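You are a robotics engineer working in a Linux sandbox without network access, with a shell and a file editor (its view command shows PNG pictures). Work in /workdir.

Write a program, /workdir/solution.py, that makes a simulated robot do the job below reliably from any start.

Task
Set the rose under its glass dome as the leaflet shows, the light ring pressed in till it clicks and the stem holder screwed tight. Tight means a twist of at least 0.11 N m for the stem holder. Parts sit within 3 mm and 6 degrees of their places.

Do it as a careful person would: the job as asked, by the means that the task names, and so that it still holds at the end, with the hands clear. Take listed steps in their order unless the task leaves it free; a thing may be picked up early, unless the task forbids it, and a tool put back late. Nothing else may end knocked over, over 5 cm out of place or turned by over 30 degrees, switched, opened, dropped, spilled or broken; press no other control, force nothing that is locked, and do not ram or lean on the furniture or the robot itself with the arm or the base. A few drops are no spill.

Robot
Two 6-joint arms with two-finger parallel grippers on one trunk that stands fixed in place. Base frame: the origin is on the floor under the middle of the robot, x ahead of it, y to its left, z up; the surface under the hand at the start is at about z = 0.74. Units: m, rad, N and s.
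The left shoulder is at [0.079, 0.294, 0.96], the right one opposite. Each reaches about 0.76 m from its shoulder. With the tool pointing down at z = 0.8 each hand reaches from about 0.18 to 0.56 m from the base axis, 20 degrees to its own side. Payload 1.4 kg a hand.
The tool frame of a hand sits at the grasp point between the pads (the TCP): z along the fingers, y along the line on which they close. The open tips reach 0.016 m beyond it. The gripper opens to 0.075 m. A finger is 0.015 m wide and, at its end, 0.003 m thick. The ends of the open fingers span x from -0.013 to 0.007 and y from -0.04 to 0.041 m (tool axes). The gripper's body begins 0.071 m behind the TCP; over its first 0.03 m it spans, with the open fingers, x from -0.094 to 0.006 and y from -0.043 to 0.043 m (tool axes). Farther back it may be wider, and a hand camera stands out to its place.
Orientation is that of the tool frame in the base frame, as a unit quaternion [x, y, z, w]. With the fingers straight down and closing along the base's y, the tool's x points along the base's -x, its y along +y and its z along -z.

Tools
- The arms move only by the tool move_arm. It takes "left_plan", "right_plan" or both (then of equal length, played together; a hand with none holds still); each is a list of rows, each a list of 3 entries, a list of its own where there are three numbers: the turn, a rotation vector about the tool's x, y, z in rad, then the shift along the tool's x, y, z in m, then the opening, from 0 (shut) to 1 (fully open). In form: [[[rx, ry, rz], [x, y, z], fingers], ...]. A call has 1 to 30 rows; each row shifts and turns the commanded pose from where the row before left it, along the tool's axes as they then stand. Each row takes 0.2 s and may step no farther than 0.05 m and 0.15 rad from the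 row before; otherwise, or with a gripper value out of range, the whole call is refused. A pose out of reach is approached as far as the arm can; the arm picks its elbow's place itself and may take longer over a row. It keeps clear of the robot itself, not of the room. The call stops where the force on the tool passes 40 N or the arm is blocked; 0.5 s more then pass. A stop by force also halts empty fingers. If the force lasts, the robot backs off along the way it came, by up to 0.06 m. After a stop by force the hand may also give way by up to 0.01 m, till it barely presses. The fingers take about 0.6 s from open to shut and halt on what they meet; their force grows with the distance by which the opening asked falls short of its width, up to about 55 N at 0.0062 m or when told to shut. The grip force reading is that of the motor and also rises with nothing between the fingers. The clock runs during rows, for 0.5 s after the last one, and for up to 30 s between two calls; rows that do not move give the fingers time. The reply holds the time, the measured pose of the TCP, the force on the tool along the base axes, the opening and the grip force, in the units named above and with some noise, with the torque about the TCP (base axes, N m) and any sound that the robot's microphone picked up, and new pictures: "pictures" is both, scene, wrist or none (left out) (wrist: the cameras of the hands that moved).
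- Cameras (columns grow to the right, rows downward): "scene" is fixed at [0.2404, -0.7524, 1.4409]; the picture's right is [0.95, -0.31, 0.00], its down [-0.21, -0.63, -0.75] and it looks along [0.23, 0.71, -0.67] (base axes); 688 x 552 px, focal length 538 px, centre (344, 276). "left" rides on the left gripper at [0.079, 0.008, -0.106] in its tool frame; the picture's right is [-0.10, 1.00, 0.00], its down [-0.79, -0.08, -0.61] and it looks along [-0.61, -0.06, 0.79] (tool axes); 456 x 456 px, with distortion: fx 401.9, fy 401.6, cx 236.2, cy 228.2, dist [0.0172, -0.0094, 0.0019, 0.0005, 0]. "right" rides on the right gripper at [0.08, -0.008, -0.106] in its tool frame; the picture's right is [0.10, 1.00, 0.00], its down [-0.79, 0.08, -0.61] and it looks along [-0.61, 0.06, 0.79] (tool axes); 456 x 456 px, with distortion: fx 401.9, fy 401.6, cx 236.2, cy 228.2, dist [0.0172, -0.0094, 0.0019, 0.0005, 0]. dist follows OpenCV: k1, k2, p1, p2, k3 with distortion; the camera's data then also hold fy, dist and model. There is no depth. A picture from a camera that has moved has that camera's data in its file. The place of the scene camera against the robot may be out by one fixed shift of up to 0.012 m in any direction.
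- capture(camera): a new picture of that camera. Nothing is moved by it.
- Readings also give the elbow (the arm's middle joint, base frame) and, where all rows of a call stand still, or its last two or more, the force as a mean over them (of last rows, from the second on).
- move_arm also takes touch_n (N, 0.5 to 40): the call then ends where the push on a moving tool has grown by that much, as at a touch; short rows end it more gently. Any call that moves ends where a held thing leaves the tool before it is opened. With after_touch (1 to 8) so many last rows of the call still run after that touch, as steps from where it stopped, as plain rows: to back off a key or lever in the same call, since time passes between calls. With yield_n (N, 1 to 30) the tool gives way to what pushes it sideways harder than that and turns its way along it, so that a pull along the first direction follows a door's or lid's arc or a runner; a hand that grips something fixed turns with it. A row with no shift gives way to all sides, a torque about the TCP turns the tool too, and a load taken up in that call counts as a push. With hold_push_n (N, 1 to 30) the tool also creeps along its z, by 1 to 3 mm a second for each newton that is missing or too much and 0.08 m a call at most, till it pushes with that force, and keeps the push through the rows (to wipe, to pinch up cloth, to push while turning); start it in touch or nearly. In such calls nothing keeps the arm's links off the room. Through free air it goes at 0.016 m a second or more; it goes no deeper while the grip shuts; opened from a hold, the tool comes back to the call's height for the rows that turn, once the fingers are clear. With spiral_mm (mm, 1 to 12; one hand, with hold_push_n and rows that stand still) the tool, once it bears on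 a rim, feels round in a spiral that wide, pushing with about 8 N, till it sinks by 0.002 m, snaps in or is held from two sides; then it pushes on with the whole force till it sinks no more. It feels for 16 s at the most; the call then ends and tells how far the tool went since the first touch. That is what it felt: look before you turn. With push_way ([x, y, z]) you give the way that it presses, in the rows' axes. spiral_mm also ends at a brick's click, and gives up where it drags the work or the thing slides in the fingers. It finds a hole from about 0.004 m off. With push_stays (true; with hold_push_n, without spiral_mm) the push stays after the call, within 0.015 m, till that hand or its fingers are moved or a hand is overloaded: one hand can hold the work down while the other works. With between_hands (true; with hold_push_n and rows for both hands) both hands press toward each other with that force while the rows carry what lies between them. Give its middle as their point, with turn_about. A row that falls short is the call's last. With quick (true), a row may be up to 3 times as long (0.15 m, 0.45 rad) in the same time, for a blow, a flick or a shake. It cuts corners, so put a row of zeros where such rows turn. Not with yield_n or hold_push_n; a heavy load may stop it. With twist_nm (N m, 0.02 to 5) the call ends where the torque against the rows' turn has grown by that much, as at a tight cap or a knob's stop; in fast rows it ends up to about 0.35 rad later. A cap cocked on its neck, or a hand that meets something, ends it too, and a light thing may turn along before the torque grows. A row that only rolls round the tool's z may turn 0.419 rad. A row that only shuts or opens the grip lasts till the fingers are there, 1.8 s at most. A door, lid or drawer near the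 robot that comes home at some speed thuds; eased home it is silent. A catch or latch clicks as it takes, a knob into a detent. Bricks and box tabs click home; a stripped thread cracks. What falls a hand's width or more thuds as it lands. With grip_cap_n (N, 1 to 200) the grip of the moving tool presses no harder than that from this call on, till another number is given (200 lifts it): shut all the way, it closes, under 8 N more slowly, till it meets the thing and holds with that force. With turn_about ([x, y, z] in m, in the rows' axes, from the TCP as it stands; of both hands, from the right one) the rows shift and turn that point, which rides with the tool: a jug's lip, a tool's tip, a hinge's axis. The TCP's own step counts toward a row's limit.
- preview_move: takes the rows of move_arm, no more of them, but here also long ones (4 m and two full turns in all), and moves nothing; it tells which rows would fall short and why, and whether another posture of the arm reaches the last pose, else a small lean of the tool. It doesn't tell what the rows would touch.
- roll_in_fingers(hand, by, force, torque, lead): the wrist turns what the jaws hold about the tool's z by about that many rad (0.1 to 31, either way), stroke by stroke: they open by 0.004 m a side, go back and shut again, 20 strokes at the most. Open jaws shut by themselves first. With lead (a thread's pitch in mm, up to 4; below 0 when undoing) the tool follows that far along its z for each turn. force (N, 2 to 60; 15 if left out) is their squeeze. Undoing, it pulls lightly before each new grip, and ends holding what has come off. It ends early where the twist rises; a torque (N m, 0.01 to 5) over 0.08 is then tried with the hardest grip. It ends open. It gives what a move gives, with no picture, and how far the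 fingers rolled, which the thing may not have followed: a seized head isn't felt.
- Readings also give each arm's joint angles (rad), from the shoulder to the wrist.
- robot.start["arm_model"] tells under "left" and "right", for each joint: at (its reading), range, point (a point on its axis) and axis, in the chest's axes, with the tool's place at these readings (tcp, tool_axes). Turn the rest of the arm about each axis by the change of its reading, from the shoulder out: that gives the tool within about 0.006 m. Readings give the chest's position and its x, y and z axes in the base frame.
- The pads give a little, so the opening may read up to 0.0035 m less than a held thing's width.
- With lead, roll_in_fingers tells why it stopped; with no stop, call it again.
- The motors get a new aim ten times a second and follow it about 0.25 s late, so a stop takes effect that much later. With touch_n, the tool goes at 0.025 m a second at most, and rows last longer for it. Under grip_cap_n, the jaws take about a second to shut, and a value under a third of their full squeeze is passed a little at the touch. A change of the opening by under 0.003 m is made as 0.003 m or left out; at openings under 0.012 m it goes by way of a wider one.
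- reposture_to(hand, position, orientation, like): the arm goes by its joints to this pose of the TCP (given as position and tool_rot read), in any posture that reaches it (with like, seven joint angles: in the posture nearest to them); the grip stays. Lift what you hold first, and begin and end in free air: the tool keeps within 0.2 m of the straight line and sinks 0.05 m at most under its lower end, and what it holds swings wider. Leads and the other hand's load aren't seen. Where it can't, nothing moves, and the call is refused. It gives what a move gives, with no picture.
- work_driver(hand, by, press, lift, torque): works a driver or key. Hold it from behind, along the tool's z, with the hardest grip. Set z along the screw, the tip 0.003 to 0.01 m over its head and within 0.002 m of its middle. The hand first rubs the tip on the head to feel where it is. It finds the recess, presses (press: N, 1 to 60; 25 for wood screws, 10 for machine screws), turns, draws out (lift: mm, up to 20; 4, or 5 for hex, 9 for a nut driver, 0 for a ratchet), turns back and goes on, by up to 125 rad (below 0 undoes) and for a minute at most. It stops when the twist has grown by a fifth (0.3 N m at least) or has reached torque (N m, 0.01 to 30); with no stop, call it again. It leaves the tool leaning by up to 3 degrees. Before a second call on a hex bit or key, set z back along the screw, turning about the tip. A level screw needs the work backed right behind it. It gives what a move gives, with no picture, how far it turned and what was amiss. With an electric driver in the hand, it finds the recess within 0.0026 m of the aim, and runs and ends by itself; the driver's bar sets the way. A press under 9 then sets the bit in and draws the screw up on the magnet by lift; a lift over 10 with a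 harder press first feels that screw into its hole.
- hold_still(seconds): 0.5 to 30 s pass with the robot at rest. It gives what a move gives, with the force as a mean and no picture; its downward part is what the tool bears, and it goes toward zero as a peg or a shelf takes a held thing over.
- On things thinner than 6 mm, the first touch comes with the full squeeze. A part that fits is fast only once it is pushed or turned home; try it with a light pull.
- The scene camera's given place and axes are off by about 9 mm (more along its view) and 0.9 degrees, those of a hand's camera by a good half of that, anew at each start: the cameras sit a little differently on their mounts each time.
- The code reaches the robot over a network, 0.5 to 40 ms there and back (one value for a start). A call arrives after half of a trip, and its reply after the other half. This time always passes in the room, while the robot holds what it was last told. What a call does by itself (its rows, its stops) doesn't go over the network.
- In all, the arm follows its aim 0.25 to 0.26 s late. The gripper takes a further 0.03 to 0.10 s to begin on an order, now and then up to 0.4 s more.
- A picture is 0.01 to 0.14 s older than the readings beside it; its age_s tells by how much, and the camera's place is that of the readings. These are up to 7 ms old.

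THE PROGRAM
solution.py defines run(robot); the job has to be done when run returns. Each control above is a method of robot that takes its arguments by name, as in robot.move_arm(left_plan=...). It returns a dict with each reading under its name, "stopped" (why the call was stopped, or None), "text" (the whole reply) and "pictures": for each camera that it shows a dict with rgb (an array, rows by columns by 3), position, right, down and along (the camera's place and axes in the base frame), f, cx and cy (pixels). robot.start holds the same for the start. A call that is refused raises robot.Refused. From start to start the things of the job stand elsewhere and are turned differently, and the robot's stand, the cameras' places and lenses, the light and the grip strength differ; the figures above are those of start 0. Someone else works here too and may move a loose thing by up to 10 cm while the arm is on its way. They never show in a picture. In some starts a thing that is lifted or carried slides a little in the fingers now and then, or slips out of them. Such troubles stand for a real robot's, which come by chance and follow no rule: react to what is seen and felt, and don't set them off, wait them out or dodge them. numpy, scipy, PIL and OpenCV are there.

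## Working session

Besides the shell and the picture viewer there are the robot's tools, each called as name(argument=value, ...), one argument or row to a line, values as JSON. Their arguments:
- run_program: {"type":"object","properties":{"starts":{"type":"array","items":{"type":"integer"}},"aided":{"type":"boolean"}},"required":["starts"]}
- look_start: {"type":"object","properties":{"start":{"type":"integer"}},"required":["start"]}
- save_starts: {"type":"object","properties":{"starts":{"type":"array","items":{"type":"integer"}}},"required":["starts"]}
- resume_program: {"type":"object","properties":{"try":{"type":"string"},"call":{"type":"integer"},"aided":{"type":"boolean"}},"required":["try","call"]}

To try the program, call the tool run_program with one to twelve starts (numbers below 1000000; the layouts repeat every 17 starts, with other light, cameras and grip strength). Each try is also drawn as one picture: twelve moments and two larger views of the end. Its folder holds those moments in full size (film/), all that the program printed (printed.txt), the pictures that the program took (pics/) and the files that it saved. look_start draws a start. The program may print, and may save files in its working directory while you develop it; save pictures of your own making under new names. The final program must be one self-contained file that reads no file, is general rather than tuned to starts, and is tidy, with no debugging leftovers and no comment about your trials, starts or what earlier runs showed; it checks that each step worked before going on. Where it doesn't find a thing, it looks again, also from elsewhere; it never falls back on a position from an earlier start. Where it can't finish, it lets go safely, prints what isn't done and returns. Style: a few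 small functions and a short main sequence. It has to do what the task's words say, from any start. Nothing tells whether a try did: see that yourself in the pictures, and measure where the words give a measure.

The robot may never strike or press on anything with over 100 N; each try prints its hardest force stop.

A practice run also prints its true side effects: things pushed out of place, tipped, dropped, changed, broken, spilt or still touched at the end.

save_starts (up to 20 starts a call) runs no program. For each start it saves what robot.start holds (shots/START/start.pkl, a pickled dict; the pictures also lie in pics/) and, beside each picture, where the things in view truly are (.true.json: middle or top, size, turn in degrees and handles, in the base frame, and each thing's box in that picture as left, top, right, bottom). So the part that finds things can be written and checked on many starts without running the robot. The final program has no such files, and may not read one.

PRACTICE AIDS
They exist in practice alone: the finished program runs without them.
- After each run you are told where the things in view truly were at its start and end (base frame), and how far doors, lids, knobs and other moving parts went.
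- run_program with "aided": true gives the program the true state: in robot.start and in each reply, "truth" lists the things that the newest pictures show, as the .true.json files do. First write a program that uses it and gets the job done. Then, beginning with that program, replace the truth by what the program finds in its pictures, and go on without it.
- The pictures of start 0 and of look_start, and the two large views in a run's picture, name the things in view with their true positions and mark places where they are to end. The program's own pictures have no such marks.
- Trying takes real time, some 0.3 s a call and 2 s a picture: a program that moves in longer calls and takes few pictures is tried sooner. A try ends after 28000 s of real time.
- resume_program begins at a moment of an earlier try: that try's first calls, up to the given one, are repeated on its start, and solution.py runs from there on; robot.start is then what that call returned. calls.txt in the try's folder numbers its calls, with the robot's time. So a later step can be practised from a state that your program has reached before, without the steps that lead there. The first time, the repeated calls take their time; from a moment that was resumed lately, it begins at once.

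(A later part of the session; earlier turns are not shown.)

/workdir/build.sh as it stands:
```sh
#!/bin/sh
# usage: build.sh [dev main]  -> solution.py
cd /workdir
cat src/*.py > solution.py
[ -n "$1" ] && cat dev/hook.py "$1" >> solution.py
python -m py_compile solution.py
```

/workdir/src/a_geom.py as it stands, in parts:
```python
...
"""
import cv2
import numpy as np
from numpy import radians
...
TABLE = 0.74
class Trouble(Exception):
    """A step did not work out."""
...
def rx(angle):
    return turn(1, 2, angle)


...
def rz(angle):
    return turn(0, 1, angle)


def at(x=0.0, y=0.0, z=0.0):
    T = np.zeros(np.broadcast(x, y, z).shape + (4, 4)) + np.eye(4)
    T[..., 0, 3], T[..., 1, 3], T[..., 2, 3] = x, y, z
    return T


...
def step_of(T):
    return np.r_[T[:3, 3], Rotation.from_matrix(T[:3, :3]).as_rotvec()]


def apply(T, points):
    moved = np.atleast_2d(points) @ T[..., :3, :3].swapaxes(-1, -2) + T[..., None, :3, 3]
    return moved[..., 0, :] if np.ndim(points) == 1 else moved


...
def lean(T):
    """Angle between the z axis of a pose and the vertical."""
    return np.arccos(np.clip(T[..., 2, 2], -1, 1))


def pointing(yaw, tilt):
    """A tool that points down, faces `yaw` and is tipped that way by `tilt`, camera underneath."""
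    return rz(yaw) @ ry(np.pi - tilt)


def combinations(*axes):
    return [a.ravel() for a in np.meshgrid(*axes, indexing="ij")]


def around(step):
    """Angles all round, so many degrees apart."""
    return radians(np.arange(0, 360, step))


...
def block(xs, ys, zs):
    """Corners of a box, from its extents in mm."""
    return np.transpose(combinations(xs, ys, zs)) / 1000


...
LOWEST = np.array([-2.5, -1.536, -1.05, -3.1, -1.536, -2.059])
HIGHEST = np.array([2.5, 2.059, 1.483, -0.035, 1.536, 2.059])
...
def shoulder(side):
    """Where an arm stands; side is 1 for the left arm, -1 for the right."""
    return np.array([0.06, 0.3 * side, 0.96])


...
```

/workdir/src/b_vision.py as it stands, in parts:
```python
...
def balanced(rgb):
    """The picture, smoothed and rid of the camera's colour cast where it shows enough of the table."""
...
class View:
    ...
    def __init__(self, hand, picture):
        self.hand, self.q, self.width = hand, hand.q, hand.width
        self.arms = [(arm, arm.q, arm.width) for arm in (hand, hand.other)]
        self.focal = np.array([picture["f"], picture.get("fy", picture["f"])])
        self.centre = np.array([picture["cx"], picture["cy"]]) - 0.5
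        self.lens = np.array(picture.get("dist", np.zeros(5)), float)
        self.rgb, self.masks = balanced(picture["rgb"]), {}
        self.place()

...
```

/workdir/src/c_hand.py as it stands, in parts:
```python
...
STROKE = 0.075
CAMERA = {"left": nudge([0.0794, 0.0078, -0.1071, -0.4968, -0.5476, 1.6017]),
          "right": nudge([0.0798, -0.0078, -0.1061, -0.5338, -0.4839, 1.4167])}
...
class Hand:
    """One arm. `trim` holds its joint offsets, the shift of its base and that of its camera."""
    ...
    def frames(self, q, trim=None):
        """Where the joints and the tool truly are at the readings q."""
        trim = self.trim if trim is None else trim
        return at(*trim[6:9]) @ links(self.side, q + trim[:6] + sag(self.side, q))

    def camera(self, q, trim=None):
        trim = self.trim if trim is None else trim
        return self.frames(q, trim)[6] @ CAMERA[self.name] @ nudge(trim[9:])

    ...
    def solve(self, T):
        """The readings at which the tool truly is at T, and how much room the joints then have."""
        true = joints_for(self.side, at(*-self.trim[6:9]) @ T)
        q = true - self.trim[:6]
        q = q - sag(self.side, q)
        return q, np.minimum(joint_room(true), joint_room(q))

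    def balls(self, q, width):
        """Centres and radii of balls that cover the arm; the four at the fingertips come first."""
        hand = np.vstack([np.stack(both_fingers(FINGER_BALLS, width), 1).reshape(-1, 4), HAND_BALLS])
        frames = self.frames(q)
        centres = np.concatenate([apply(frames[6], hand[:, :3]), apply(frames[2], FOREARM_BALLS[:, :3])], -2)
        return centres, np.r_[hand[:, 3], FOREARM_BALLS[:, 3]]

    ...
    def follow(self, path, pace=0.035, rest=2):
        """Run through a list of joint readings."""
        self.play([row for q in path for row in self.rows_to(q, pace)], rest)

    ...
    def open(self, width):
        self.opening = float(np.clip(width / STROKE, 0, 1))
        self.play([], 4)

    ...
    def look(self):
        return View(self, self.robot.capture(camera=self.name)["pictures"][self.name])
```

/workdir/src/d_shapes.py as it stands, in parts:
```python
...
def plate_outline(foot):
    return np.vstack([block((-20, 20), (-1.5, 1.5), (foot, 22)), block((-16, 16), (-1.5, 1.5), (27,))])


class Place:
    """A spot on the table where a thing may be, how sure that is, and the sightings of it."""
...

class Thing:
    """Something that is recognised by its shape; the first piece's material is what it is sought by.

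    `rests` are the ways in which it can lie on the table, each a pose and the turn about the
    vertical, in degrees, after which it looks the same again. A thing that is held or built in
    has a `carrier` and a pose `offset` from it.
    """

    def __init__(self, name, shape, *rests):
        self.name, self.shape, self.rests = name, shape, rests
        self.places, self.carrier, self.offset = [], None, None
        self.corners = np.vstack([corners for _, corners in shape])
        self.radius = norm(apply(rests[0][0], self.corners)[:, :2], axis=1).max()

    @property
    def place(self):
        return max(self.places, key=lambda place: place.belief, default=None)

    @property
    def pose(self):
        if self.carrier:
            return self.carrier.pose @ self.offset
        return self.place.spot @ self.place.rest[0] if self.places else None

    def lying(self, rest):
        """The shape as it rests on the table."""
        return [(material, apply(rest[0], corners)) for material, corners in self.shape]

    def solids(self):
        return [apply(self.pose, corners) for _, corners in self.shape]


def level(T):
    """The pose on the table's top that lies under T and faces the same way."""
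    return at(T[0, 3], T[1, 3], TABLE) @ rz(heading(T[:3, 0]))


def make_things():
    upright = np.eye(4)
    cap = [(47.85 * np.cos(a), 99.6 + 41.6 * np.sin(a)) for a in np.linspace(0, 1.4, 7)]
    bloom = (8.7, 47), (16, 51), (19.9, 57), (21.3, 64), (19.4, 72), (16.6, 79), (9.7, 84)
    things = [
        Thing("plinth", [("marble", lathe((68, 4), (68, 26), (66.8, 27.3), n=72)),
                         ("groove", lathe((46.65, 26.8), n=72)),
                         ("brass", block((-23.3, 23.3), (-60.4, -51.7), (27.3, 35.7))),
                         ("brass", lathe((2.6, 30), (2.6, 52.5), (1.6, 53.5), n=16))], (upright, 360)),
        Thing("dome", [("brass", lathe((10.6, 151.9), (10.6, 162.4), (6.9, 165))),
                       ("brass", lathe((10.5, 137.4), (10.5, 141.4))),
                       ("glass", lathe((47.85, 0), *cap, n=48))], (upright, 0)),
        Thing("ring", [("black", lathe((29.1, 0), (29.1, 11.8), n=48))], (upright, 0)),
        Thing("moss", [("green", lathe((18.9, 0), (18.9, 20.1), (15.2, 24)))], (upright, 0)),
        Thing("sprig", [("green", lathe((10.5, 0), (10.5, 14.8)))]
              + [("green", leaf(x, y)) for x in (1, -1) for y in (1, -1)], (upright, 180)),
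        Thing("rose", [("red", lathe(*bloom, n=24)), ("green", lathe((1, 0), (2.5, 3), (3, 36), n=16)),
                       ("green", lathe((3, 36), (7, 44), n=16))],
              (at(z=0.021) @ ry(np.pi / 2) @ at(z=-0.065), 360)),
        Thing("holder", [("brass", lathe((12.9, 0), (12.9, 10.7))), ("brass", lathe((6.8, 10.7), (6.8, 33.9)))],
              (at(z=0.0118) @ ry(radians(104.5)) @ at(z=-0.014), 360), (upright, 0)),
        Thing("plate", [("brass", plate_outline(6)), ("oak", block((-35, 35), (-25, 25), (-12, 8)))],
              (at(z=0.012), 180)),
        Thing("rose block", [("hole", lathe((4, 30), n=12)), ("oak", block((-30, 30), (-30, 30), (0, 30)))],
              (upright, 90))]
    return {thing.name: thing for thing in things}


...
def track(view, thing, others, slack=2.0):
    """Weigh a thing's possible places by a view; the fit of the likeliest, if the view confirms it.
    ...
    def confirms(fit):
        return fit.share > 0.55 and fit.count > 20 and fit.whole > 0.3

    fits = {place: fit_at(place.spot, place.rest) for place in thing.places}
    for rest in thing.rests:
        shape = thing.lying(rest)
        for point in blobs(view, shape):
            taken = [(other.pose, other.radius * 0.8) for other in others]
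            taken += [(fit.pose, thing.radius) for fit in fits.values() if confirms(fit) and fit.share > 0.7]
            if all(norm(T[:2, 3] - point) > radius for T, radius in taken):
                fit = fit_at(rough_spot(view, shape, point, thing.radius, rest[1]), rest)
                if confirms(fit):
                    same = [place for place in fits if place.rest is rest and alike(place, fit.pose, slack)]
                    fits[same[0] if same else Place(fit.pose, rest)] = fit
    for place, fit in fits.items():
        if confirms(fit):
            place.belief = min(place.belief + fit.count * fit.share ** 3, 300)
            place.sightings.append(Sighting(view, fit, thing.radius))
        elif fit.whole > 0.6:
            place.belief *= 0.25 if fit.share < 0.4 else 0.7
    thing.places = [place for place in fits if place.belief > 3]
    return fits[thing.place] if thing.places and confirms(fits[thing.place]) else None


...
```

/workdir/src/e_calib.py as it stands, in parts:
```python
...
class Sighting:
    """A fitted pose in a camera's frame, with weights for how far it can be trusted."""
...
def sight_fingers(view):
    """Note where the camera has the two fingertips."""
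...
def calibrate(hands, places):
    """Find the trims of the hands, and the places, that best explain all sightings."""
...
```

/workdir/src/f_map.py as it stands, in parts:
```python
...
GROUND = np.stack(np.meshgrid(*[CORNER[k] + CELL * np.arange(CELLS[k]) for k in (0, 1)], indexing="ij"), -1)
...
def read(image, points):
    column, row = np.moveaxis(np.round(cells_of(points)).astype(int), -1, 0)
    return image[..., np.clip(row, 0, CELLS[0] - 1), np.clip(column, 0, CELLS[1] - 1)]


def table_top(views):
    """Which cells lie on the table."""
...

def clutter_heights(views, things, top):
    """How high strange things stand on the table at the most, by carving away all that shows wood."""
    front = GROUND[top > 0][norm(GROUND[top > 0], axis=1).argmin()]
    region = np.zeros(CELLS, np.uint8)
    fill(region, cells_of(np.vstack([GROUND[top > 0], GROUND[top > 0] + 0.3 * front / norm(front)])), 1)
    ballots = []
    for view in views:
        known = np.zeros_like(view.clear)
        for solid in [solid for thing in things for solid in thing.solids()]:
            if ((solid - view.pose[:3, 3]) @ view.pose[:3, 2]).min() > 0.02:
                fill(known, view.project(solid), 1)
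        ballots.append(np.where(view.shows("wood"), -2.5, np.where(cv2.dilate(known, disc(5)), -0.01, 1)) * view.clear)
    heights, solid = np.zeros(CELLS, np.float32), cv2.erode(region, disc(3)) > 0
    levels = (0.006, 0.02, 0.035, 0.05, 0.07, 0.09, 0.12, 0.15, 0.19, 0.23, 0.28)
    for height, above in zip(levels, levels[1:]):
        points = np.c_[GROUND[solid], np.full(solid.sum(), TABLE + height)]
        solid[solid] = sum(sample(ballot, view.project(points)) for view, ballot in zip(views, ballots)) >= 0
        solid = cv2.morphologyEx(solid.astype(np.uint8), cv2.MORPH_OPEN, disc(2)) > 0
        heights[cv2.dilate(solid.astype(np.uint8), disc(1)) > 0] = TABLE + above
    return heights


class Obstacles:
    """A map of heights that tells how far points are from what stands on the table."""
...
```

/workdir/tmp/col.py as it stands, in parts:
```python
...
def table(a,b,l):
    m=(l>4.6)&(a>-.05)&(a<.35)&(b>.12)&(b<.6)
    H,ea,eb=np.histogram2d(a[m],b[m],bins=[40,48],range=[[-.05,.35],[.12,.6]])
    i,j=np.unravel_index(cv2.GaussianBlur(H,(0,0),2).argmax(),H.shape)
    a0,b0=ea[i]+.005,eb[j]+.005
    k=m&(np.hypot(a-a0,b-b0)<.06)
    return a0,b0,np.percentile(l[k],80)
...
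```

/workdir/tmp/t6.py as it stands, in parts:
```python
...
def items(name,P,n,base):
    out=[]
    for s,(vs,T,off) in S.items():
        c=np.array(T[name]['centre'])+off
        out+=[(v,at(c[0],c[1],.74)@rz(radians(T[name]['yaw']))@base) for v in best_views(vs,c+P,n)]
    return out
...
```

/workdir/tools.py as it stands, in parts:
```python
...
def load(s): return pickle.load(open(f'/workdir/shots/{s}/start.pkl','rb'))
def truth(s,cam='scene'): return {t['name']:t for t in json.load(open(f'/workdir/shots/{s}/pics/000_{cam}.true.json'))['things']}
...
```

View /workdir/tmp/a.png

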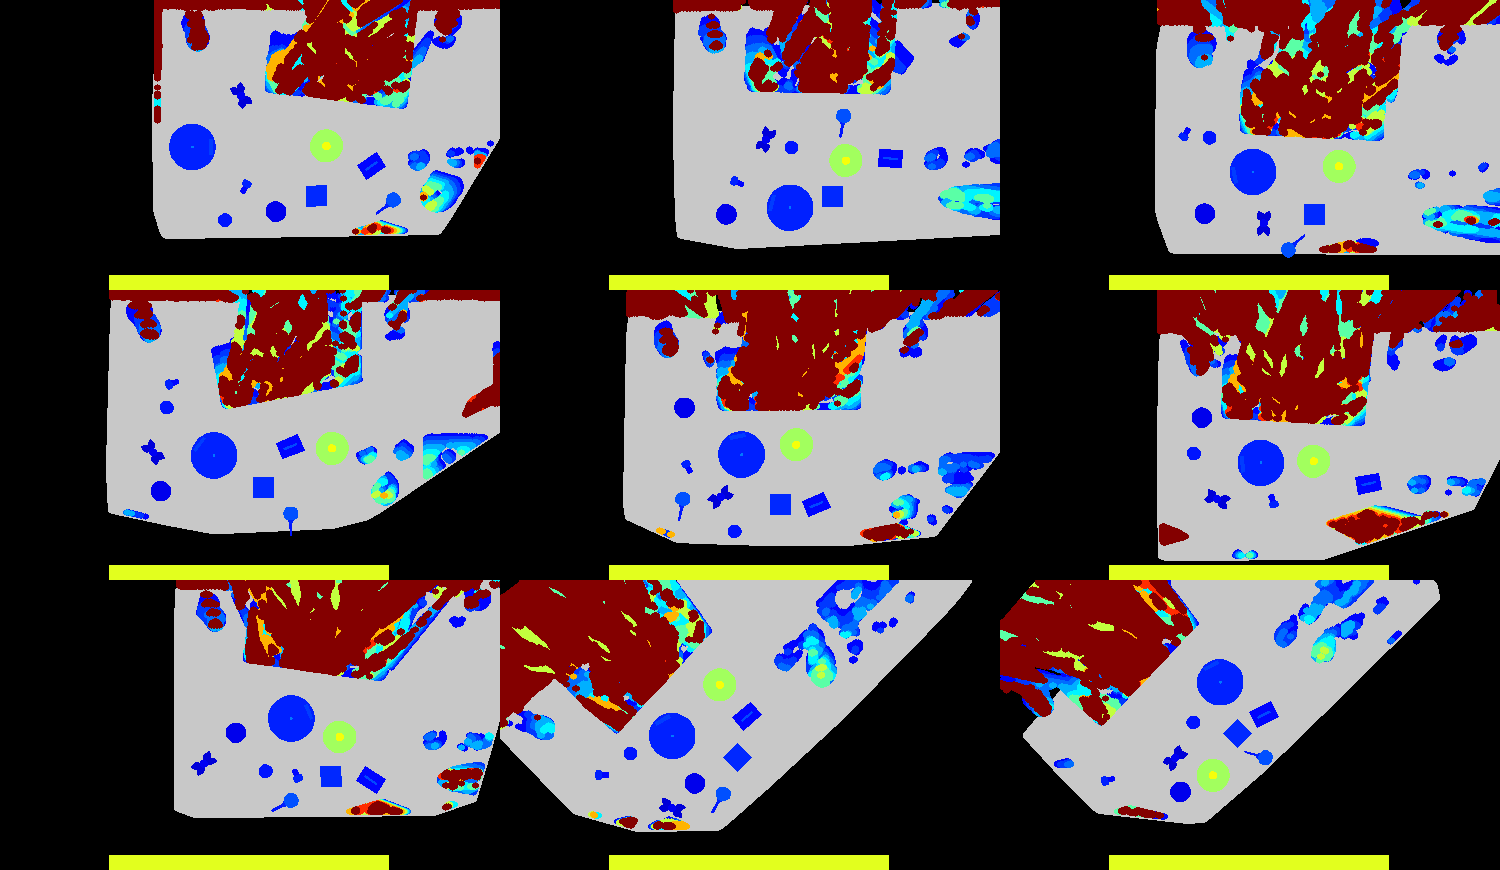

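View /workdir/start0/pics/000_scene.png

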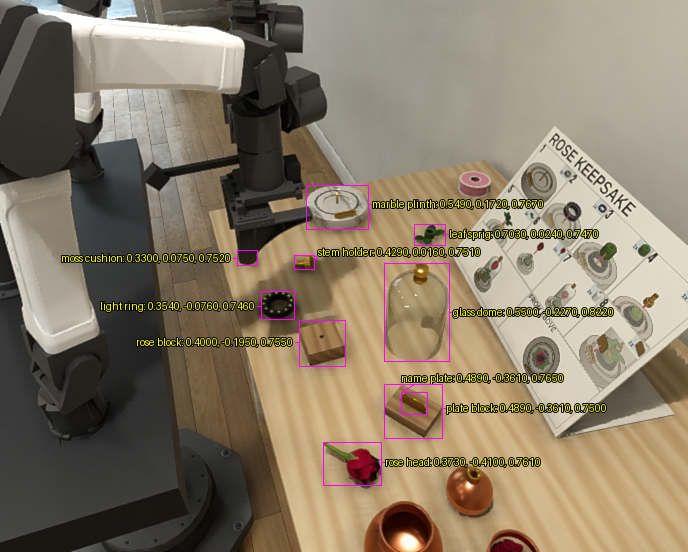

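```bash
cd /workdir && cat > tmp/reach.py <<'E'
exec(open('/workdir/dev/off.py').read())
names=['marble plinth','light ring','moss cushion','stem holder','leaf sprig','rose head','glass dome','name plate']
for s in range(17):
    T={}
    for c in ('left','right','scene'): T.update(truth(s,c))
    line=f'{s:2d}'
    for n in names:
        if n not in T: line+=f' {n.split()[1][:4]} ?      '; continue
        c=np.array(T[n]['centre']); d=[norm(c[:2]-shoulder(k)[:2]) for k in (1,-1)]
        line+=f' {n.split()[1][:4]} {d[0]*100:.0f}/{d[1]*100:.0f}'
    p=T.get('name plate')
    print(line, p and (p['centre'][:2], {k:v for k,v in p.items() if 'turn' in k or 'yaw' in k}))
print(T['name plate']); print(T['plate block'])
E
python tmp/reach.py
```

```text
 0 plin 51/68 ring 48/37 cush 35/46 hold 47/49 spri 70/72 head 78/33 dome 72/50 plat 79/43 ([0.489, -0.361], {'yaw': -55.0})
 1 plin 52/36 ring 37/47 cush 65/52 hold 47/51 spri 62/57 head 80/56 dome 74/45 plat 85/47 ([0.514, -0.418], {'yaw': -91.0})
 2 plin 52/51 ring 33/52 cush 55/67 hold 54/72 spri 43/37 head 47/26 dome 71/43 plat 63/22 ([0.282, -0.292], {'yaw': -80.0})
 3 plin 48/59 ring 33/65 cush 58/80 hold 66/84 spri 44/74 head 49/30 dome 71/46 plat 63/50 ([0.524, -0.123], {'yaw': -67.0})
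 4 plin 52/54 ring 58/76 cush 33/40 hold 41/62 spri 38/49 head 30/57 dome 64/50 plat 58/31 ([0.351, -0.202], {'yaw': -67.0})
 5 plin 53/49 ring 57/70 cush 46/64 hold 47/38 spri 36/50 head 64/20 dome 64/43 plat 74/35 ([0.407, -0.352], {'yaw': -79.0})
 6 plin 34/60 ring 56/72 cush 47/81 hold 36/76 spri 50/75 head 59/65 dome 71/54 plat 56/34 ([0.37, -0.165], {'yaw': -69.0})
 7 plin 67/54 ring 54/58 cush 50/43 hold 56/38 spri 41/57 head 48/32 dome 80/52 plat 74/33 ([0.388, -0.363], {'yaw': -123.0})
 8 plin 46/70 ring 35/56 cush 41/77 hold 37/82 spri 25/59 head 34/47 dome 65/73 plat 60/60 ([0.579, 0.009], {'yaw': -48.0})
 9 plin 49/54 ring 69/57 cush 67/66 hold 44/38 spri 30/57 head 66/48 dome 77/48 plat 70/35 ([0.413, -0.3], {'yaw': -108.0})
10 plin 65/73 ring 31/59 cush 52/69 hold 35/80 spri 40/66 head 51/48 dome 39/54 plat 62/58 ([0.582, -0.04], {'yaw': -62.0})
11 plin 47/67 ring 36/54 cush 26/63 hold 33/70 spri 61/84 head 23/53 dome 60/46 plat 45/32 ([0.296, -0.086], {'yaw': -67.0})
12 plin 59/54 ring 40/53 cush 43/66 hold 51/68 spri 53/65 head 51/38 dome 75/51 plat 74/38 ([0.443, -0.333], {'yaw': -94.0})
13 plin 51/47 ring 29/56 cush 48/60 hold 38/40 spri 39/58 head 50/29 dome 71/41 plat 63/24 ([0.297, -0.285], {'yaw': -101.0})
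14 plin 48/64 ring 27/72 cush 46/76 hold 57/93 spri 43/82 head 27/57 dome 62/48 plat 52/39 ([0.399, -0.099], {'yaw': -115.0})
15 plin 65/55 ring 52/41 cush 45/63 hold 45/49 spri 55/59 head 61/25 dome 77/47 plat 72/35 ([0.407, -0.331], {'yaw': -83.0})
16 plin 66/52 ring 47/52 cush 44/37 hold 51/62 spri 37/56 head 52/30 dome 85/54 plat 76/42 ([0.482, -0.328], {'yaw': -112.0})
{'name': 'name plate', 'centre': [0.482, -0.328, 0.765], 'size': [0.04, 0.003, 0.027], 'yaw': -112.0, 'tilt': 0, 'foot_top_z': [0.752, 0.779], 'box': [376, 417, 390, 455]}
{'name': 'plate block', 'centre': [0.482, -0.328, 0.75], 'size': [0.07, 0.05, 0.02], 'yaw': -112.0, 'tilt': 0, 'foot_top_z': [0.74, 0.76], 'box': [352, 411, 415, 481]}
```

```bash
cd /workdir
cat runs/007_start0/calls.txt | head -5; ls runs/007_start0/film | head -20; python - <<'E'
import pickle
s=pickle.load(open('/workdir/shots/0/start.pkl','rb'))
for j in s['arm_model']['left']['joints'] if 'joints' in s['arm_model']['left'] else s['arm_model']['left'].items(): print(j)
E
cat runs/006_start6/log.txt | head -40
```

```text
1 4.8 s move_arm
2 7.9 s move_arm
3 7.9 s capture
4 10.3 s move_arm
5 10.3 s capture
00_0s.png
01_15s.png
02_27s.png
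03_37s.png
04_48s.png
05_63s.png
06_75s.png
07_88s.png
08_101s.png
09_112s.png
10_130s.png
11_142s.png
('at', [0.32166, 0.29042, 0.0, 1.54671, 1.29643, 1.57882, 0.31119])
('range', [[-2.58309, 3.01942], [-1.53589, 2.05949], [0.0, 0.0], [0.03491, 3.05433], [-1.53589, 1.53589], [0.03491, 3.10669], [-2.05949, 2.05949]])
('point', [[0.06, 0.3, -0.0409], [0.079, 0.2937, 0.0], [0.079, 0.2937, 0.0], [0.1507, 0.2698, 0.2529], [0.3899, 0.1901, 0.2464], [0.4279, 0.1774, 0.1727], [0.3908, 0.1901, 0.1371]])
('axis', [[0.0, 0.0, -1.0], [0.3161, 0.9487, 0.0], [0.0, 0.0, 0.0], [0.3161, 0.9487, 0.0], [0.3161, 0.9487, 0.0], [0.9487, -0.3161, 0.008], [-0.0101, -0.005, 0.9999]])
('slides', [False, False, False, False, False, False, False])
('tcp', [0.3482, 0.1912, 0.0056])
('tool_axes', [[-0.9999, 0.0105, -0.0101], [0.0104, 0.9999, 0.0051], [0.0101, 0.005, -0.9999]])
[51 87s] unreachable [0.4  0.2  0.89]
[62 116s] [ 0.02 -0.46  0.97  3.71 -0.77 -0.79] [20.47 -2.45  1.75  0.77  1.39  0.71] [[0.38838495131895173, 0.19597238835272024, -0.27353020398440697]]
[271 416s] touch 0.3 0.32 0 0 [(np.float64(8.7), 1), (np.float64(6.7), 2), (np.float64(4.9), 1), (np.float64(3.1), 4), (np.float64(2.6), 10), (np.float64(2.0), 19)]
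[280 431s] touch 0.3 0.32 1.3 0 [(np.float64(10.6), 1), (np.float64(8.4), 1), (np.float64(6.5), 0), (np.float64(4.8), 0), (np.float64(3.3), 8), (np.float64(2.9), 13)]
[289 449s] touch 0.3 0.32 -1.3 0 [(np.float64(10.8), 1), (np.float64(8.3), 0), (np.float64(7.2), 0), (np.float64(4.9), 1), (np.float64(3.1), 7), (np.float64(2.7), 15)]
[302 472s] touch 0.49 0.3 0 0 [(np.float64(4.3), 1), (np.float64(3.1), 2), (np.float64(1.9), 3), (np.float64(1.2), 8), (np.float64(0.8), 8), (np.float64(0.4), 12)]
[313 489s] touch 0.49 0.3 0 0.5 [(np.float64(6.8), 1), (np.float64(4.8), 0), (np.float64(2.9), 1), (np.float64(2.0), 7), (np.float64(1.5), 11), (np.float64(0.7), 17)]
[324 507s] touch 0.49 0.3 -1 0.3 [(np.float64(7.2), 1), (np.float64(5.6), 0), (np.float64(3.0), 0), (np.float64(2.0), 9), (np.float64(1.6), 10), (np.float64(1.1), 14)]
[338 530s] touch 0.48 0.08 -0.4 0 [(np.float64(3.7), 1), (np.float64(1.7), 1), (np.float64(1.0), 6), (np.float64(0.6), 6), (np.float64(0.2), 10), (np.float64(-0.3), 11)]
[350 549s] touch 0.48 0.08 -0.4 0.4 [(np.float64(6.2), 1), (np.float64(3.9), 1), (np.float64(2.2), 0), (np.float64(1.3), 6), (np.float64(0.4), 10), (np.float64(0.0), 12)]
[361 565s] touch 0.3 0.08 -0.7 0 [(np.float64(8.3), 2), (np.float64(6.8), 1), (np.float64(4.5), 1), (np.float64(2.8), 0), (np.float64(2.2), 7), (np.float64(1.5), 11)]
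[374 584s] touch 0.3 0.08 -0.7 -0.4 [(np.float64(5.3), 0), (np.float64(3.7), 1), (np.float64(2.9), 5), (np.float64(2.5), 7), (np.float64(2.3), 8), (np.float64(2.0), 15)]
[388 605s] touch 0.66 0.3 0 0.65 [(np.float64(3.1), 1), (np.float64(1.8), 4), (np.float64(1.5), 8), (np.float64(1.0), 9), (np.float64(0.2), 10), (np.float64(-0.7), 13)]
```

View /workdir/runs/007_start2/film.png

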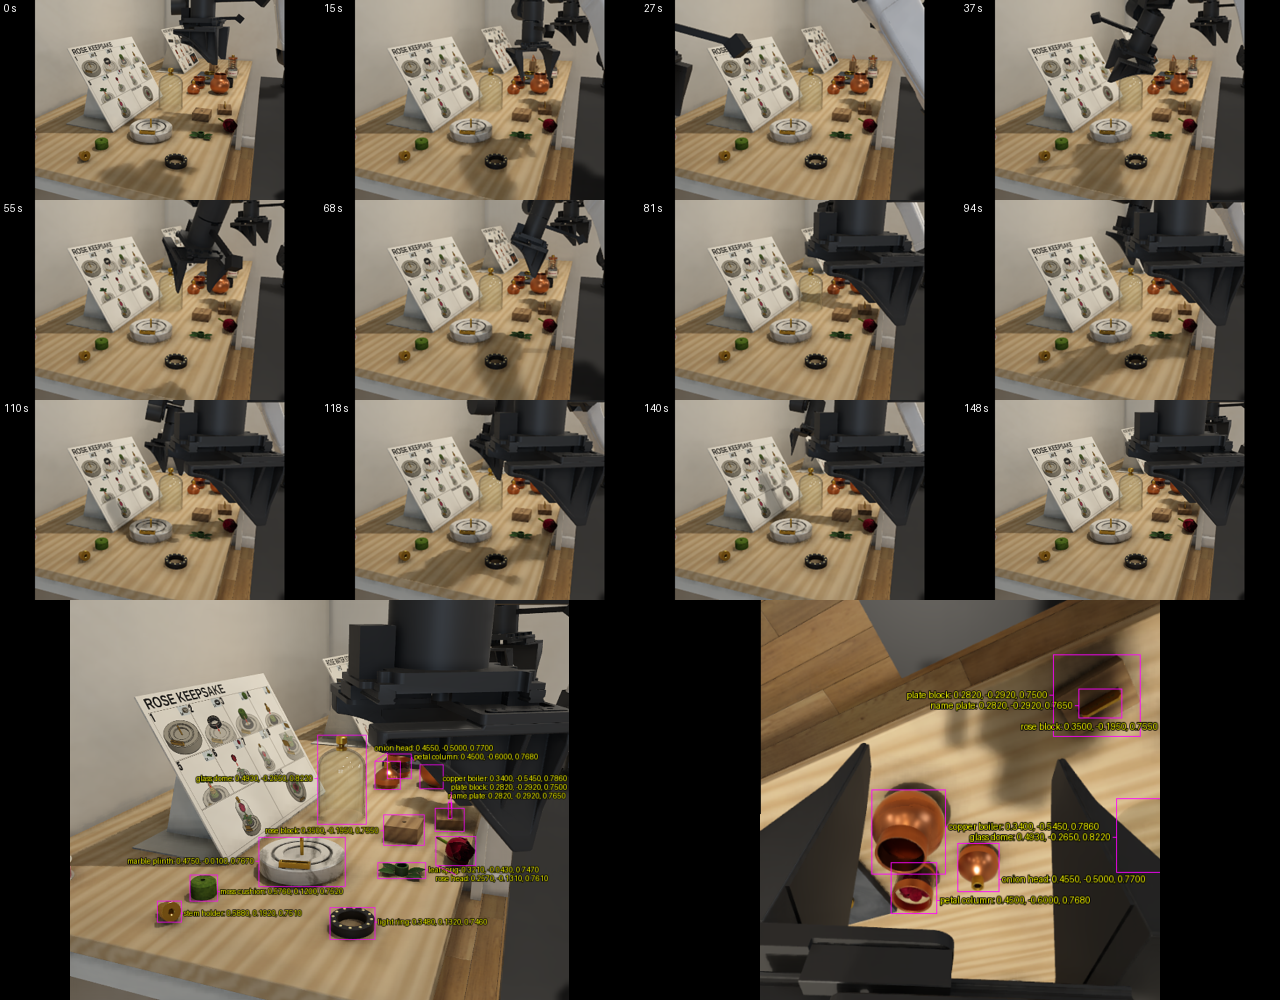

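```bash
cd /workdir && python - <<'E'
import re
p='src/d_shapes.py'; s=open(p).read()
a=s.index('class Thing:'); b=s.index('def level(T)')
s=s[:a]+'''class Thing:
    """Something that is recognised by its shape; the first piece's material is what it is sought by.

    `rests` are the ways in which it can lie on the table, each a pose and the turn about the
    vertical, in degrees, after which it looks the same again. `stand` is what it stands in there.
    A thing that is held or built in has a `carrier` and a pose `offset` from it.
    """

    def __init__(self, name, shape, *rests, stand=()):
        self.name, self.shape, self.rests, self.stand = name, shape, rests, list(stand)
        self.places, self.carrier, self.offset, self.last_seen = [], None, None, at(0.45, 0, TABLE)
        self.corners = np.vstack([corners for _, corners in shape])
        self.radius = max(norm(corners[:, :2], axis=1).max() for _, corners in self.lying(rests[0]))

    @property
    def place(self):
        return max(self.places, key=lambda place: place.belief, default=None)

    @property
    def known(self):
        return bool(self.carrier or self.places and self.place.belief > 40)

    @property
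    def pose(self):
        return self.carrier.pose @ self.offset if self.carrier else self.place.spot @ self.place.rest[0]

    def lying(self, rest):
        """The shape as it rests on the table."""
        return [(material, apply(rest[0], corners)) for material, corners in self.shape] + self.stand

    def solids(self):
        return [apply(self.pose, corners) for _, corners in self.shape]

    def stand_solids(self):
        return [apply(self.place.spot, corners) for _, corners in self.stand if self.places]


'''+s[b:]
s=s.replace('''        Thing("plate", [("brass", plate_outline(6)), ("oak", block((-35, 35), (-25, 25), (-12, 8)))],
              (at(z=0.012), 180)),''','''        Thing("plate", [("brass", plate_outline(6))], (at(z=0.012), 180),
              stand=[("oak", block((-35, 35), (-25, 25), (0, 20)))]),''')
s=s.replace("if confirms(fit) and fit.share > 0.7]","if confirms(fit) and fit.share > 0.9]")
s=s.replace('''                    fits[same[0] if same else Place(fit.pose, rest)] = fit
    for place, fit in fits.items():
        if confirms(fit):
''','''                    if not same or fit.count > fits[same[0]].count:
                        fits[same[0] if same else Place(fit.pose, rest)] = fit
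    for place, fit in fits.items():
        rivals = [rival for rival in fits.values() if norm(rival.pose[:2, 3] - fit.pose[:2, 3]) < thing.radius]
        if confirms(fit) and all(fit.count * fit.share > 0.97 * rival.count * rival.share for rival in rivals):
''')
s=s.replace('''            place.sightings.append(Sighting(view, fit, thing.radius))
        elif fit.whole > 0.6:''','''            place.sightings.append(Sighting(view, fit, thing.radius))
            place.spot = level(fit.pose)
        elif fit.whole > 0.6:''')
open(p,'w').write(s)

p='src/f_map.py'; s=open(p).read()
s=s.replace('''def clutter_heights(views, things, top):''','''def clutter_heights(views, solids, top):''')
s=s.replace('''        for solid in [solid for thing in things for solid in thing.solids()]:''','''        for solid in solids + view.solids:''')
open(p,'w').write(s)
p='src/b_vision.py'; s=open(p).read()
s=s.replace('''self.rgb, self.masks = balanced(picture["rgb"]), {}''','''self.rgb, self.masks, self.solids = balanced(picture["rgb"]), {}, []''')
open(p,'w').write(s)
E
cat > src/g_bench.py <<'E'
# ---------------------------------------------------------------- looking and moving about

PARKED = np.array([0.6, -0.3, 0.4, -0.1, 0, 0])

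# Tool poses of the first look round: outward turn of the arm, reach, height, tilt and roll.
STATIONS = [(22, 0.26, 0.95, -12, 0), (-15, 0.25, 0.95, -14, 0), (-45, 0.29, 0.95, -12, 0), (-55, 0.38, 0.95, 0, 0),
            (-50, 0.42, 0.94, 0, 80), (-45, 0.44, 0.98, 15, 0), (-22, 0.44, 0.98, 15, 0), (0, 0.44, 0.98, 15, 0),
            (22, 0.44, 0.98, 15, 0), (5, 0.44, 0.94, 0, -70), (-15, 0.35, 0.95, -5, 0)]


def station(hand, outward, reach, height, tilt, roll):
    return hand.solve(at(*shoulder(hand.side)[:2], height) @ rz(radians(outward) * hand.side) @ at(reach)
                      @ pointing(radians(roll) * hand.side, radians(tilt)))[0]


def parked(hand):
    return PARKED * (hand.side, 1, 1, 1, 1, 1)


def postures_facing(hand, target, distances):
    """Joint readings at which a hand's camera has a point in sight, ahead of the fingers."""
    yaw, tilt, side, distance = combinations(around(15), radians(np.arange(-20, 51, 10)), radians([-20, 0, 20]), distances)
    facing = pointing(yaw, tilt) @ rx(side) @ CAMERA[hand.name]
    facing[:, :3, 3] = target
    q, room = hand.solve(facing @ at(0, 0.17 * distance, -distance) @ inv(CAMERA[hand.name]))
    return q[room > 0.08], distance[room > 0.08]


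def calibrate_hand(hand, views):
    """Calibrate a hand on the plinth, from some views and from more that it takes high above the table."""
    for view in views[1::3]:
        sight_fingers(view)
    calibrate([hand], [])
    plinth = make_things()["plinth"]
    for view in views:
        view.place()
        track(view, plinth, [], 20)
    for _ in range(3):
        q, distance = postures_facing(hand, plinth.pose[:3, 3] if plinth.places else (0.5, 0, TABLE),
                                      np.arange(0.25, 0.5, 0.03))
        centres, radii = hand.balls(q, STROKE)
        high = ((centres[..., 2] - radii).min(1) > 0.925) & (norm(centres[..., :2], axis=-1).max(1) < 0.66)
        high &= centres[:, :36, 0].min(1) > 0.17
        q, distance = q[high], distance[high]
        chosen, weighted = [distance.argmin()], q * (2, 1, 1, 1.5, 1.5, 1)
        for _ in range(5):
            chosen.append((cdist(weighted, weighted[chosen]).min(1) - 6 * distance).argmax())
        views += [hand.look_from(posture) for posture in sorted(q[chosen], key=lambda posture: posture[5])]
        sighted = [view for view in views[-6:] if track(view, plinth, [], 20)]
        if len(sighted) >= 4:
            calibrate([hand], [plinth.place])
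            misses = [hand.camera(s.q) @ s.seen[:, 3] - plinth.pose[:, 3] for s in plinth.place.sightings]
            if np.percentile(norm(misses, axis=1), 70) < 0.005:
                return
            plinth.place.sightings, hand.trim[:9] = [], 0
    raise Trouble(f"the {hand.name} camera did not get a steady sight of the plinth")


class Bench:
    """Both hands, and all that is known about the table."""

    def __init__(self, robot):
        left, right = self.hands = Hand(robot, "left"), Hand(robot, "right")
        left.other, right.other = right, left
        self.things = make_things()
        self.plinth, self.top, self.clutter = self.things["plinth"], None, None

    def survey(self):
        """Look over the table with each hand, calibrate both and map what stands there."""
        views = []
        for hand in self.hands:
            hand.other.follow([parked(hand.other)])
            own = [hand.look_from(station(hand, *where)) for where in STATIONS]
            calibrate_hand(hand, own)
            views += own
        for view in views:
            view.place()
            self.study(view)
        calibrate(self.hands, [thing.place for thing in self.known()])
        for view in views:
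            view.place()
        self.top = table_top(views)
        self.clutter = clutter_heights(views, self.solids(), self.top)

    def known(self, *without):
        return [thing for thing in self.things.values() if thing.known and thing not in without]

    def solids(self, *without):
        """All known things that no hand holds, and their stands."""
        return ([solid for thing in self.known(*without) if thing.carrier not in self.hands for solid in thing.solids()]
                + [solid for thing in self.known() for solid in thing.stand_solids()])

    def obstacles(self, *without):
        return Obstacles(self.clutter, self.solids(*without))

    def study(self, view):
        """Bring the places of all loose things up to date; the fits that the view confirms."""
        fits = {thing: track(view, thing, self.known(thing)) for thing in self.things.values() if not thing.carrier}
        view.solids = self.solids()
        return fits

    def gaps(self, hand, q, width, obstacles):
        """The free space round the fingers, and round the rest of an arm, at some joint readings."""
        centres, radii = hand.balls(q, width)
        free, height = obstacles.distance(centres), centres[..., 2] - TABLE
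        height[..., :4] += 0.005
        fingers = np.minimum(free + 0.003, height) - radii
        theirs, their_radii = hand.other.balls(hand.other.q, hand.other.width)
        apart = (cdist(centres.reshape(-1, 3), theirs) - their_radii).min(1).reshape(free.shape) - 0.015
        rest = np.minimum(np.minimum(free, height), apart) - radii
        return np.minimum(fingers, apart)[..., :20].min(-1), rest[..., 20:].min(-1)

    def travel(self, hand, goal):
        """Take an arm to some joint readings, rising and drawing back as far as things in the way ask for."""
        def corners(q):
            T = hand.frames(q)[6]
            up, back = combinations((0.03, 0.07, 0.12, 0.18), (0, 0.07, 0.14))
            raised, room = hand.solve(at(-back * np.cos(q[0]), -back * np.sin(q[0]), up) @ T)
            folded = [np.clip(q + np.multiply(k, (0, -1, 0.5, 0, 0, 0)), LOWEST + 0.1, HIGHEST - 0.1) for k in (0.3, 0.7)]
            return np.vstack([q, raised[room > 0.03], folded, np.r_[q[0], PARKED[1:]], np.r_[q[0], -0.3, -0.1, -0.1, 0, 0]])

        def cost(start, end, count):
            q = np.linspace(*np.broadcast_arrays(start, end), count)
            gap, strain = np.minimum(*self.gaps(hand, q, hand.width, obstacles)), 0
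            if hand.load:
                T = hand.frames(q)[6] @ hand.load.offset
                points = apply(T, hand.load.corners[::len(hand.load.corners) // 100 + 1])
                gap = np.minimum(gap, np.minimum(obstacles.distance(points), points[..., 2] - TABLE).min(-1))
                strain = (T[..., 2, 3] - TABLE).mean(0) * 6 + (hand.load.name in HEAVY) * 8 * lean(T).max(0)
            danger = np.maximum(1 - gap / 0.035, 0) ** 3 + 3 * (gap < 0.004)
            return norm((end - start) * (1, 1, 1, 0.6, 0.5, 0.3), axis=-1) + 4 * danger.max(0) + 8 * danger.mean(0) + strain, gap.min(0)

        obstacles, first, last = self.obstacles(), corners(hand.q), corners(goal)
        (out, _), (over, gap), (down, _) = cost(hand.q, first, 8), cost(first[:, None], last, 30), cost(last, goal, 8)
        i, j = np.unravel_index((0.4 * out[:, None] + over + 0.4 * down).argmin(), over.shape)
        if gap[i, j] <= 0:
            raise Trouble(f"no free way for the {hand.name} arm")
        for q in [first[i]] * int(i > 0) + [last[j]] + [goal] * int(j > 0):
            hand.follow([q], 0.02 if hand.load else 0.035)

    def park(self, hand):
        if np.abs(hand.q - parked(hand)).max() > 0.1:
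            self.travel(hand, parked(hand))

    def viewpoint(self, hand, target, distance, shun=(), elevation=0.8):
        """Joint readings with a free sight of a point, from another side than the cameras at `shun`."""
        obstacles, (q, far) = self.obstacles(), postures_facing(hand, target, distance + np.arange(0, 0.2, 0.035))
        eyes = hand.camera(q)[:, :3, 3]
        way = (eyes - target) / norm(eyes - target, axis=1, keepdims=True)
        sight = target + way[:, None] * np.linspace(0.05, distance, 12)[:, None]
        theirs, radii = hand.other.balls(hand.other.q, hand.other.width)
        past_arm = (cdist(sight.reshape(-1, 3), theirs[4:]) - radii[4:]).min(1).reshape(len(q), -1).min(1)
        score = (np.minimum(past_arm, 0.025) + np.minimum(obstacles.distance(sight).min(1), 0.01)) * 60 - 4 * far
        score -= np.abs(np.arcsin(way[:, 2]) - elevation) + 0.1 * np.abs(q[:, 4:]).sum(1)
        for eye in shun:
            score -= 1.5 * (way @ (eye - target) / norm(eye - target)) ** 4
        free = np.minimum(*self.gaps(hand, q, hand.width, obstacles)) > 0.03
        if not free.any():
            raise Trouble(f"no viewpoint for the {hand.name} camera")
        return q[free][score[free].argmax()]

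    def look_at(self, hand, target, distance=0.24, **wishes):
        self.travel(hand, self.viewpoint(hand, target, distance, **wishes))
        return hand.look()

    def find(self, thing):
        """Search the table for a thing, beginning where it was last seen."""
        spots = GROUND[25::50, 25::50][self.top[25::50, 25::50] > 0]
        spots = spots[cdist(spots, [shoulder(1)[:2], shoulder(-1)[:2]]).min(1) < 0.72]
        last, eyes = thing.last_seen[:2, 3], []
        for spot in [last, last] + sorted(spots, key=lambda spot: norm(spot - last)) * 2:
            if thing.known:
                return
            spot = thing.pose[:2, 3] if thing.places else spot
            hand = self.hands[int(spot[1] < 0.15 * (-1) ** len(eyes))]
            self.park(hand.other)
            with suppress(Trouble):
                eyes.append(None)
                view = self.look_at(hand, np.r_[spot, TABLE], 0.27, shun=[e for e in eyes[-3:] if e is not None], elevation=1.0)
                eyes[-1] = view.pose[:3, 3]
                self.study(view)
        raise Trouble(f"the {thing.name} is nowhere to be seen")


E
python - <<'E'
p='/workdir/src/a_geom.py'; s=open(p).read()
s=s.replace('import cv2\n','from contextlib import suppress\n\nimport cv2\n')
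open(p,'w').write(s)
p='/workdir/src/c_hand.py'; s=open(p).read()
s=s.replace('''["pictures"][self.name])
''','''["pictures"][self.name])

    def look_from(self, q):
        self.follow([q])
        return self.look()
''')
open(p,'w').write(s)
p='/workdir/src/f_map.py'; s=open(p).read()
open(p,'w').write(s.rstrip('\n')+'\n\n\n')
E
cat > src/h_plan.py <<'E'
HEAVY = ("plinth", "dome")
E
cat > dev/hook.py <<'E'


# ================================================================ DEV ONLY
import pickle, time, os, sys, traceback
np.set_printoptions(precision=2, suppress=True, linewidth=200)
_log = open("log.txt", "a")
TRUE = dict(plinth='marble plinth', dome='glass dome', ring='light ring', moss='moss cushion', sprig='leaf sprig', rose='rose head', holder='stem holder', plate='name plate')
class Spy:
    """Counts calls, remembers truth."""
    def __init__(s, robot, n=0):
        s.r, s.n, s.start, s.truth = robot, n, robot.start, {}
        s.take(robot.start)
    def take(s, o):
        for t in o.get("truth") or []: s.truth[t["name"]] = t
        s.clock = o.get("clock", getattr(s, "clock", 0))
    def __getattr__(s, k):
        f = getattr(s.r, k)
        def g(**a):
            s.n += 1
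            o = f(**a); s.take(o); s.last = o
            if k != "capture":
                extra = {x: o[x] for x in o if "sound" in x or "heard" in x}
                if o.get("stopped") or extra or "short" in o["text"]: log("!!", k, o.get("stopped"), extra, [l[:160] for l in o["text"].split("\n") if "short" in l])
            return o
        return g
SPY = [None]
def log(*a):
    print(f"[{SPY[0].n} {SPY[0].clock:.0f}s]", *a, file=_log, flush=True)
def mm(T):
    v = step_of(T); return np.r_[v[:3] * 1e3, np.degrees(v[3:])].round(1)
def keep(view, tag, **more):
    o = view.hand.other
    pickle.dump(dict(name=view.hand.name, q=view.q, width=view.width, trim=view.hand.trim.copy(), pose=view.pose, other=(o.q, o.width), other_trim=o.trim.copy(),
                     picture=SPY[0].last["pictures"][view.hand.name], truth=dict(SPY[0].truth), **more), open(f"{tag}.pkl", "wb"))
_look = Hand.look
def look(self):
    v = _look(self); v.n = SPY[0].n; keep(v, f"v{v.n:04d}"); return v
Hand.look = look
def freeze(bench, tag):
    """Pickle the bench as plain state (classes by name)."""
    class P(pickle.Pickler):
        def persistent_id(s, o):
            if isinstance(o, Spy): return "robot"
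            if isinstance(o, type) and globals().get(o.__name__) is o: return o.__name__
    with open(f"{tag}.bench", "wb") as f: P(f).dump((bench, SPY[0].n, SPY[0].truth))
    log("frozen", tag)
def thaw(path, robot):
    class U(pickle.Unpickler):
        def persistent_load(s, k): return robot if k == "robot" else globals()[k]
    with open(path, "rb") as f: bench, n, truth = U(f).load()
    if robot is not None: robot.n, robot.truth = n, truth
    for name, new in make_things().items():
        old = bench.things[name]
        for p in old.places: p.rest = new.rests[[r is p.rest for r in old.rests].index(True)]
        old.__dict__.update({k: v for k, v in new.__dict__.items() if k not in old.__dict__ or k in ("shape", "rests", "stand", "corners", "radius")})
    return bench
def report(bench):
    T = SPY[0].truth; line = ""
    for n, th in bench.things.items():
        if not th.known: line += f" {n}:NONE"; continue
        t = T.get(TRUE.get(n, n)); c = apply(th.pose, (0, 0, {"rose": .0425, "holder": .017}.get(n, 0)))
        line += f" {n[:6]}:" + ("%d,%d" % tuple(((c[:2] - t["centre"][:2]) * 1e3).round()) if t else "?")
        if th.places: line += "(%d/%d)" % (th.place.belief, sorted([0] + [p.belief for p in th.places])[-2])
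    log(line)
E
cat > dev/exp4.py <<'E'
def run(robot):
    robot = SPY[0] = Spy(robot); bench = Bench(robot); t0 = time.process_time()
    try:
        bench.survey(); report(bench); log("cpu", time.process_time() - t0)
        for th in bench.things.values():
            if not th.known: bench.find(th); report(bench)
        freeze(bench, "survey")
        pl = bench.things["plate"]; h = bench.hands[1]; eyes = []
        for k in range(3):
            v = bench.look_at(h, apply(pl.pose, (0, 0, .015)), .19, shun=eyes, elevation=.6); eyes.append(v.pose[:3, 3]); keep(v, f"plate{k}")
    except Trouble as e: log("TROUBLE", e)
    except Exception: log(traceback.format_exc())
E
./build.sh dev/exp4.py && echo ok
```

```text
ok
```

run_program(
  starts=[2,5],
  aided=true,
)

```text
start 2: the program ran to its end; ended at 318 s after 130 calls; force stops 0; side effects: none; picture: runs/008_start2/film.png
truly, at the start (base frame, m): marble plinth middle [0.475, -0.01, 0.767], turned -169.0 degrees; moss cushion middle [0.576, 0.12, 0.752], turned 46.0 degrees; leaf sprig middle [0.321, -0.043, 0.747], turned 179.0 degrees; rose head middle [0.257, -0.131, 0.761], turned -137.0 degrees; glass dome middle [0.493, -0.265, 0.822], turned -68.0 degrees; name plate middle [0.282, -0.292, 0.765], turned -80.0 degrees; light ring middle [0.348, 0.132, 0.746], turned 41.0 degrees; stem holder middle [0.588, 0.192, 0.751], turned -32.0 degrees; rose block middle [0.35, -0.195, 0.755], turned -90.0 degrees; plate block middle [0.282, -0.292, 0.75], turned -80.0 degrees; onion head middle [0.455, -0.5, 0.77], turned -90.0 degrees; leaflet middle [0.678, -0.19, 0.873], turned -93.0 degrees; copper boiler middle [0.34, -0.545, 0.786], turned -90.0 degrees; petal column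 middle [0.45, -0.6, 0.768], turned -90.0 degrees
truly, at the end (base frame, m): marble plinth middle [0.475, -0.01, 0.767], turned -169.0 degrees; moss cushion middle [0.576, 0.12, 0.752], turned 46.0 degrees; leaf sprig middle [0.321, -0.043, 0.747], turned 179.0 degrees; rose head middle [0.257, -0.131, 0.761], turned -137.0 degrees; glass dome middle [0.493, -0.265, 0.822], turned -68.0 degrees; name plate middle [0.282, -0.292, 0.765], turned -80.0 degrees; light ring middle [0.348, 0.132, 0.746], turned 41.0 degrees; stem holder middle [0.588, 0.192, 0.751], turned -32.0 degrees; plate block middle [0.282, -0.292, 0.75], turned -80.0 degrees; rose block middle [0.35, -0.195, 0.755], turned -90.0 degrees; copper boiler middle [0.34, -0.545, 0.786], turned -90.0 degrees; onion head middle [0.455, -0.5, 0.77], turned -90.0 degrees; petal column middle [0.45, -0.6, 0.768], turned -90.0 degrees; leaflet middle [0.678, -0.19, 0.873], turned -93.0 degrees

start 5: the program ran to its end; ended at 540 s after 223 calls; force stops 0; side effects: none; picture: runs/008_start5/film.png
truly, at the start (base frame, m): marble plinth middle [0.471, -0.032, 0.767], turned -175.0 degrees; moss cushion middle [0.499, 0.167, 0.752], turned 12.0 degrees; leaf sprig middle [0.362, 0.098, 0.747], turned -111.0 degrees; rose head middle [0.258, -0.305, 0.761], turned 22.0 degrees; glass dome middle [0.475, -0.189, 0.822], turned -128.0 degrees; name plate middle [0.407, -0.352, 0.765], turned -79.0 degrees; light ring middle [0.607, 0.144, 0.746], turned -107.0 degrees; stem holder middle [0.356, -0.067, 0.751], turned 20.0 degrees; rose block middle [0.3, -0.195, 0.755], turned -90.0 degrees; plate block middle [0.407, -0.352, 0.75], turned -79.0 degrees; leaflet middle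 [0.692, -0.135, 0.873], turned -94.0 degrees
truly, at the end (base frame, m): marble plinth middle [0.471, -0.032, 0.767], turned -175.0 degrees; leaf sprig middle [0.362, 0.098, 0.747], turned -111.0 degrees; rose head middle [0.258, -0.305, 0.761], turned 22.0 degrees; glass dome middle [0.475, -0.189, 0.822], turned -128.0 degrees; name plate middle [0.407, -0.352, 0.765], turned -79.0 degrees; light ring middle [0.607, 0.144, 0.746], turned -107.0 degrees; stem holder middle [0.356, -0.067, 0.751], turned 20.0 degrees; copper boiler middle [0.29, -0.545, 0.786], turned -90.0 degrees; onion head middle [0.405, -0.5, 0.77], turned -90.0 degrees; plate block middle [0.407, -0.352, 0.75], turned -79.0 degrees; stove sleeve middle [0.27, -0.665, 0.762], turned -90.0 degrees; petal column middle [0.4, -0.6, 0.768], turned -90.0 degrees; rose block middle [0.3, -0.195, 0.755], turned -90.0 degrees; slate base middle [0.395, -0.795, 0.754], turned -90.0 degrees; rose water bottle middle [0.265, -0.865, 0.782], turned -90.0 degrees
```

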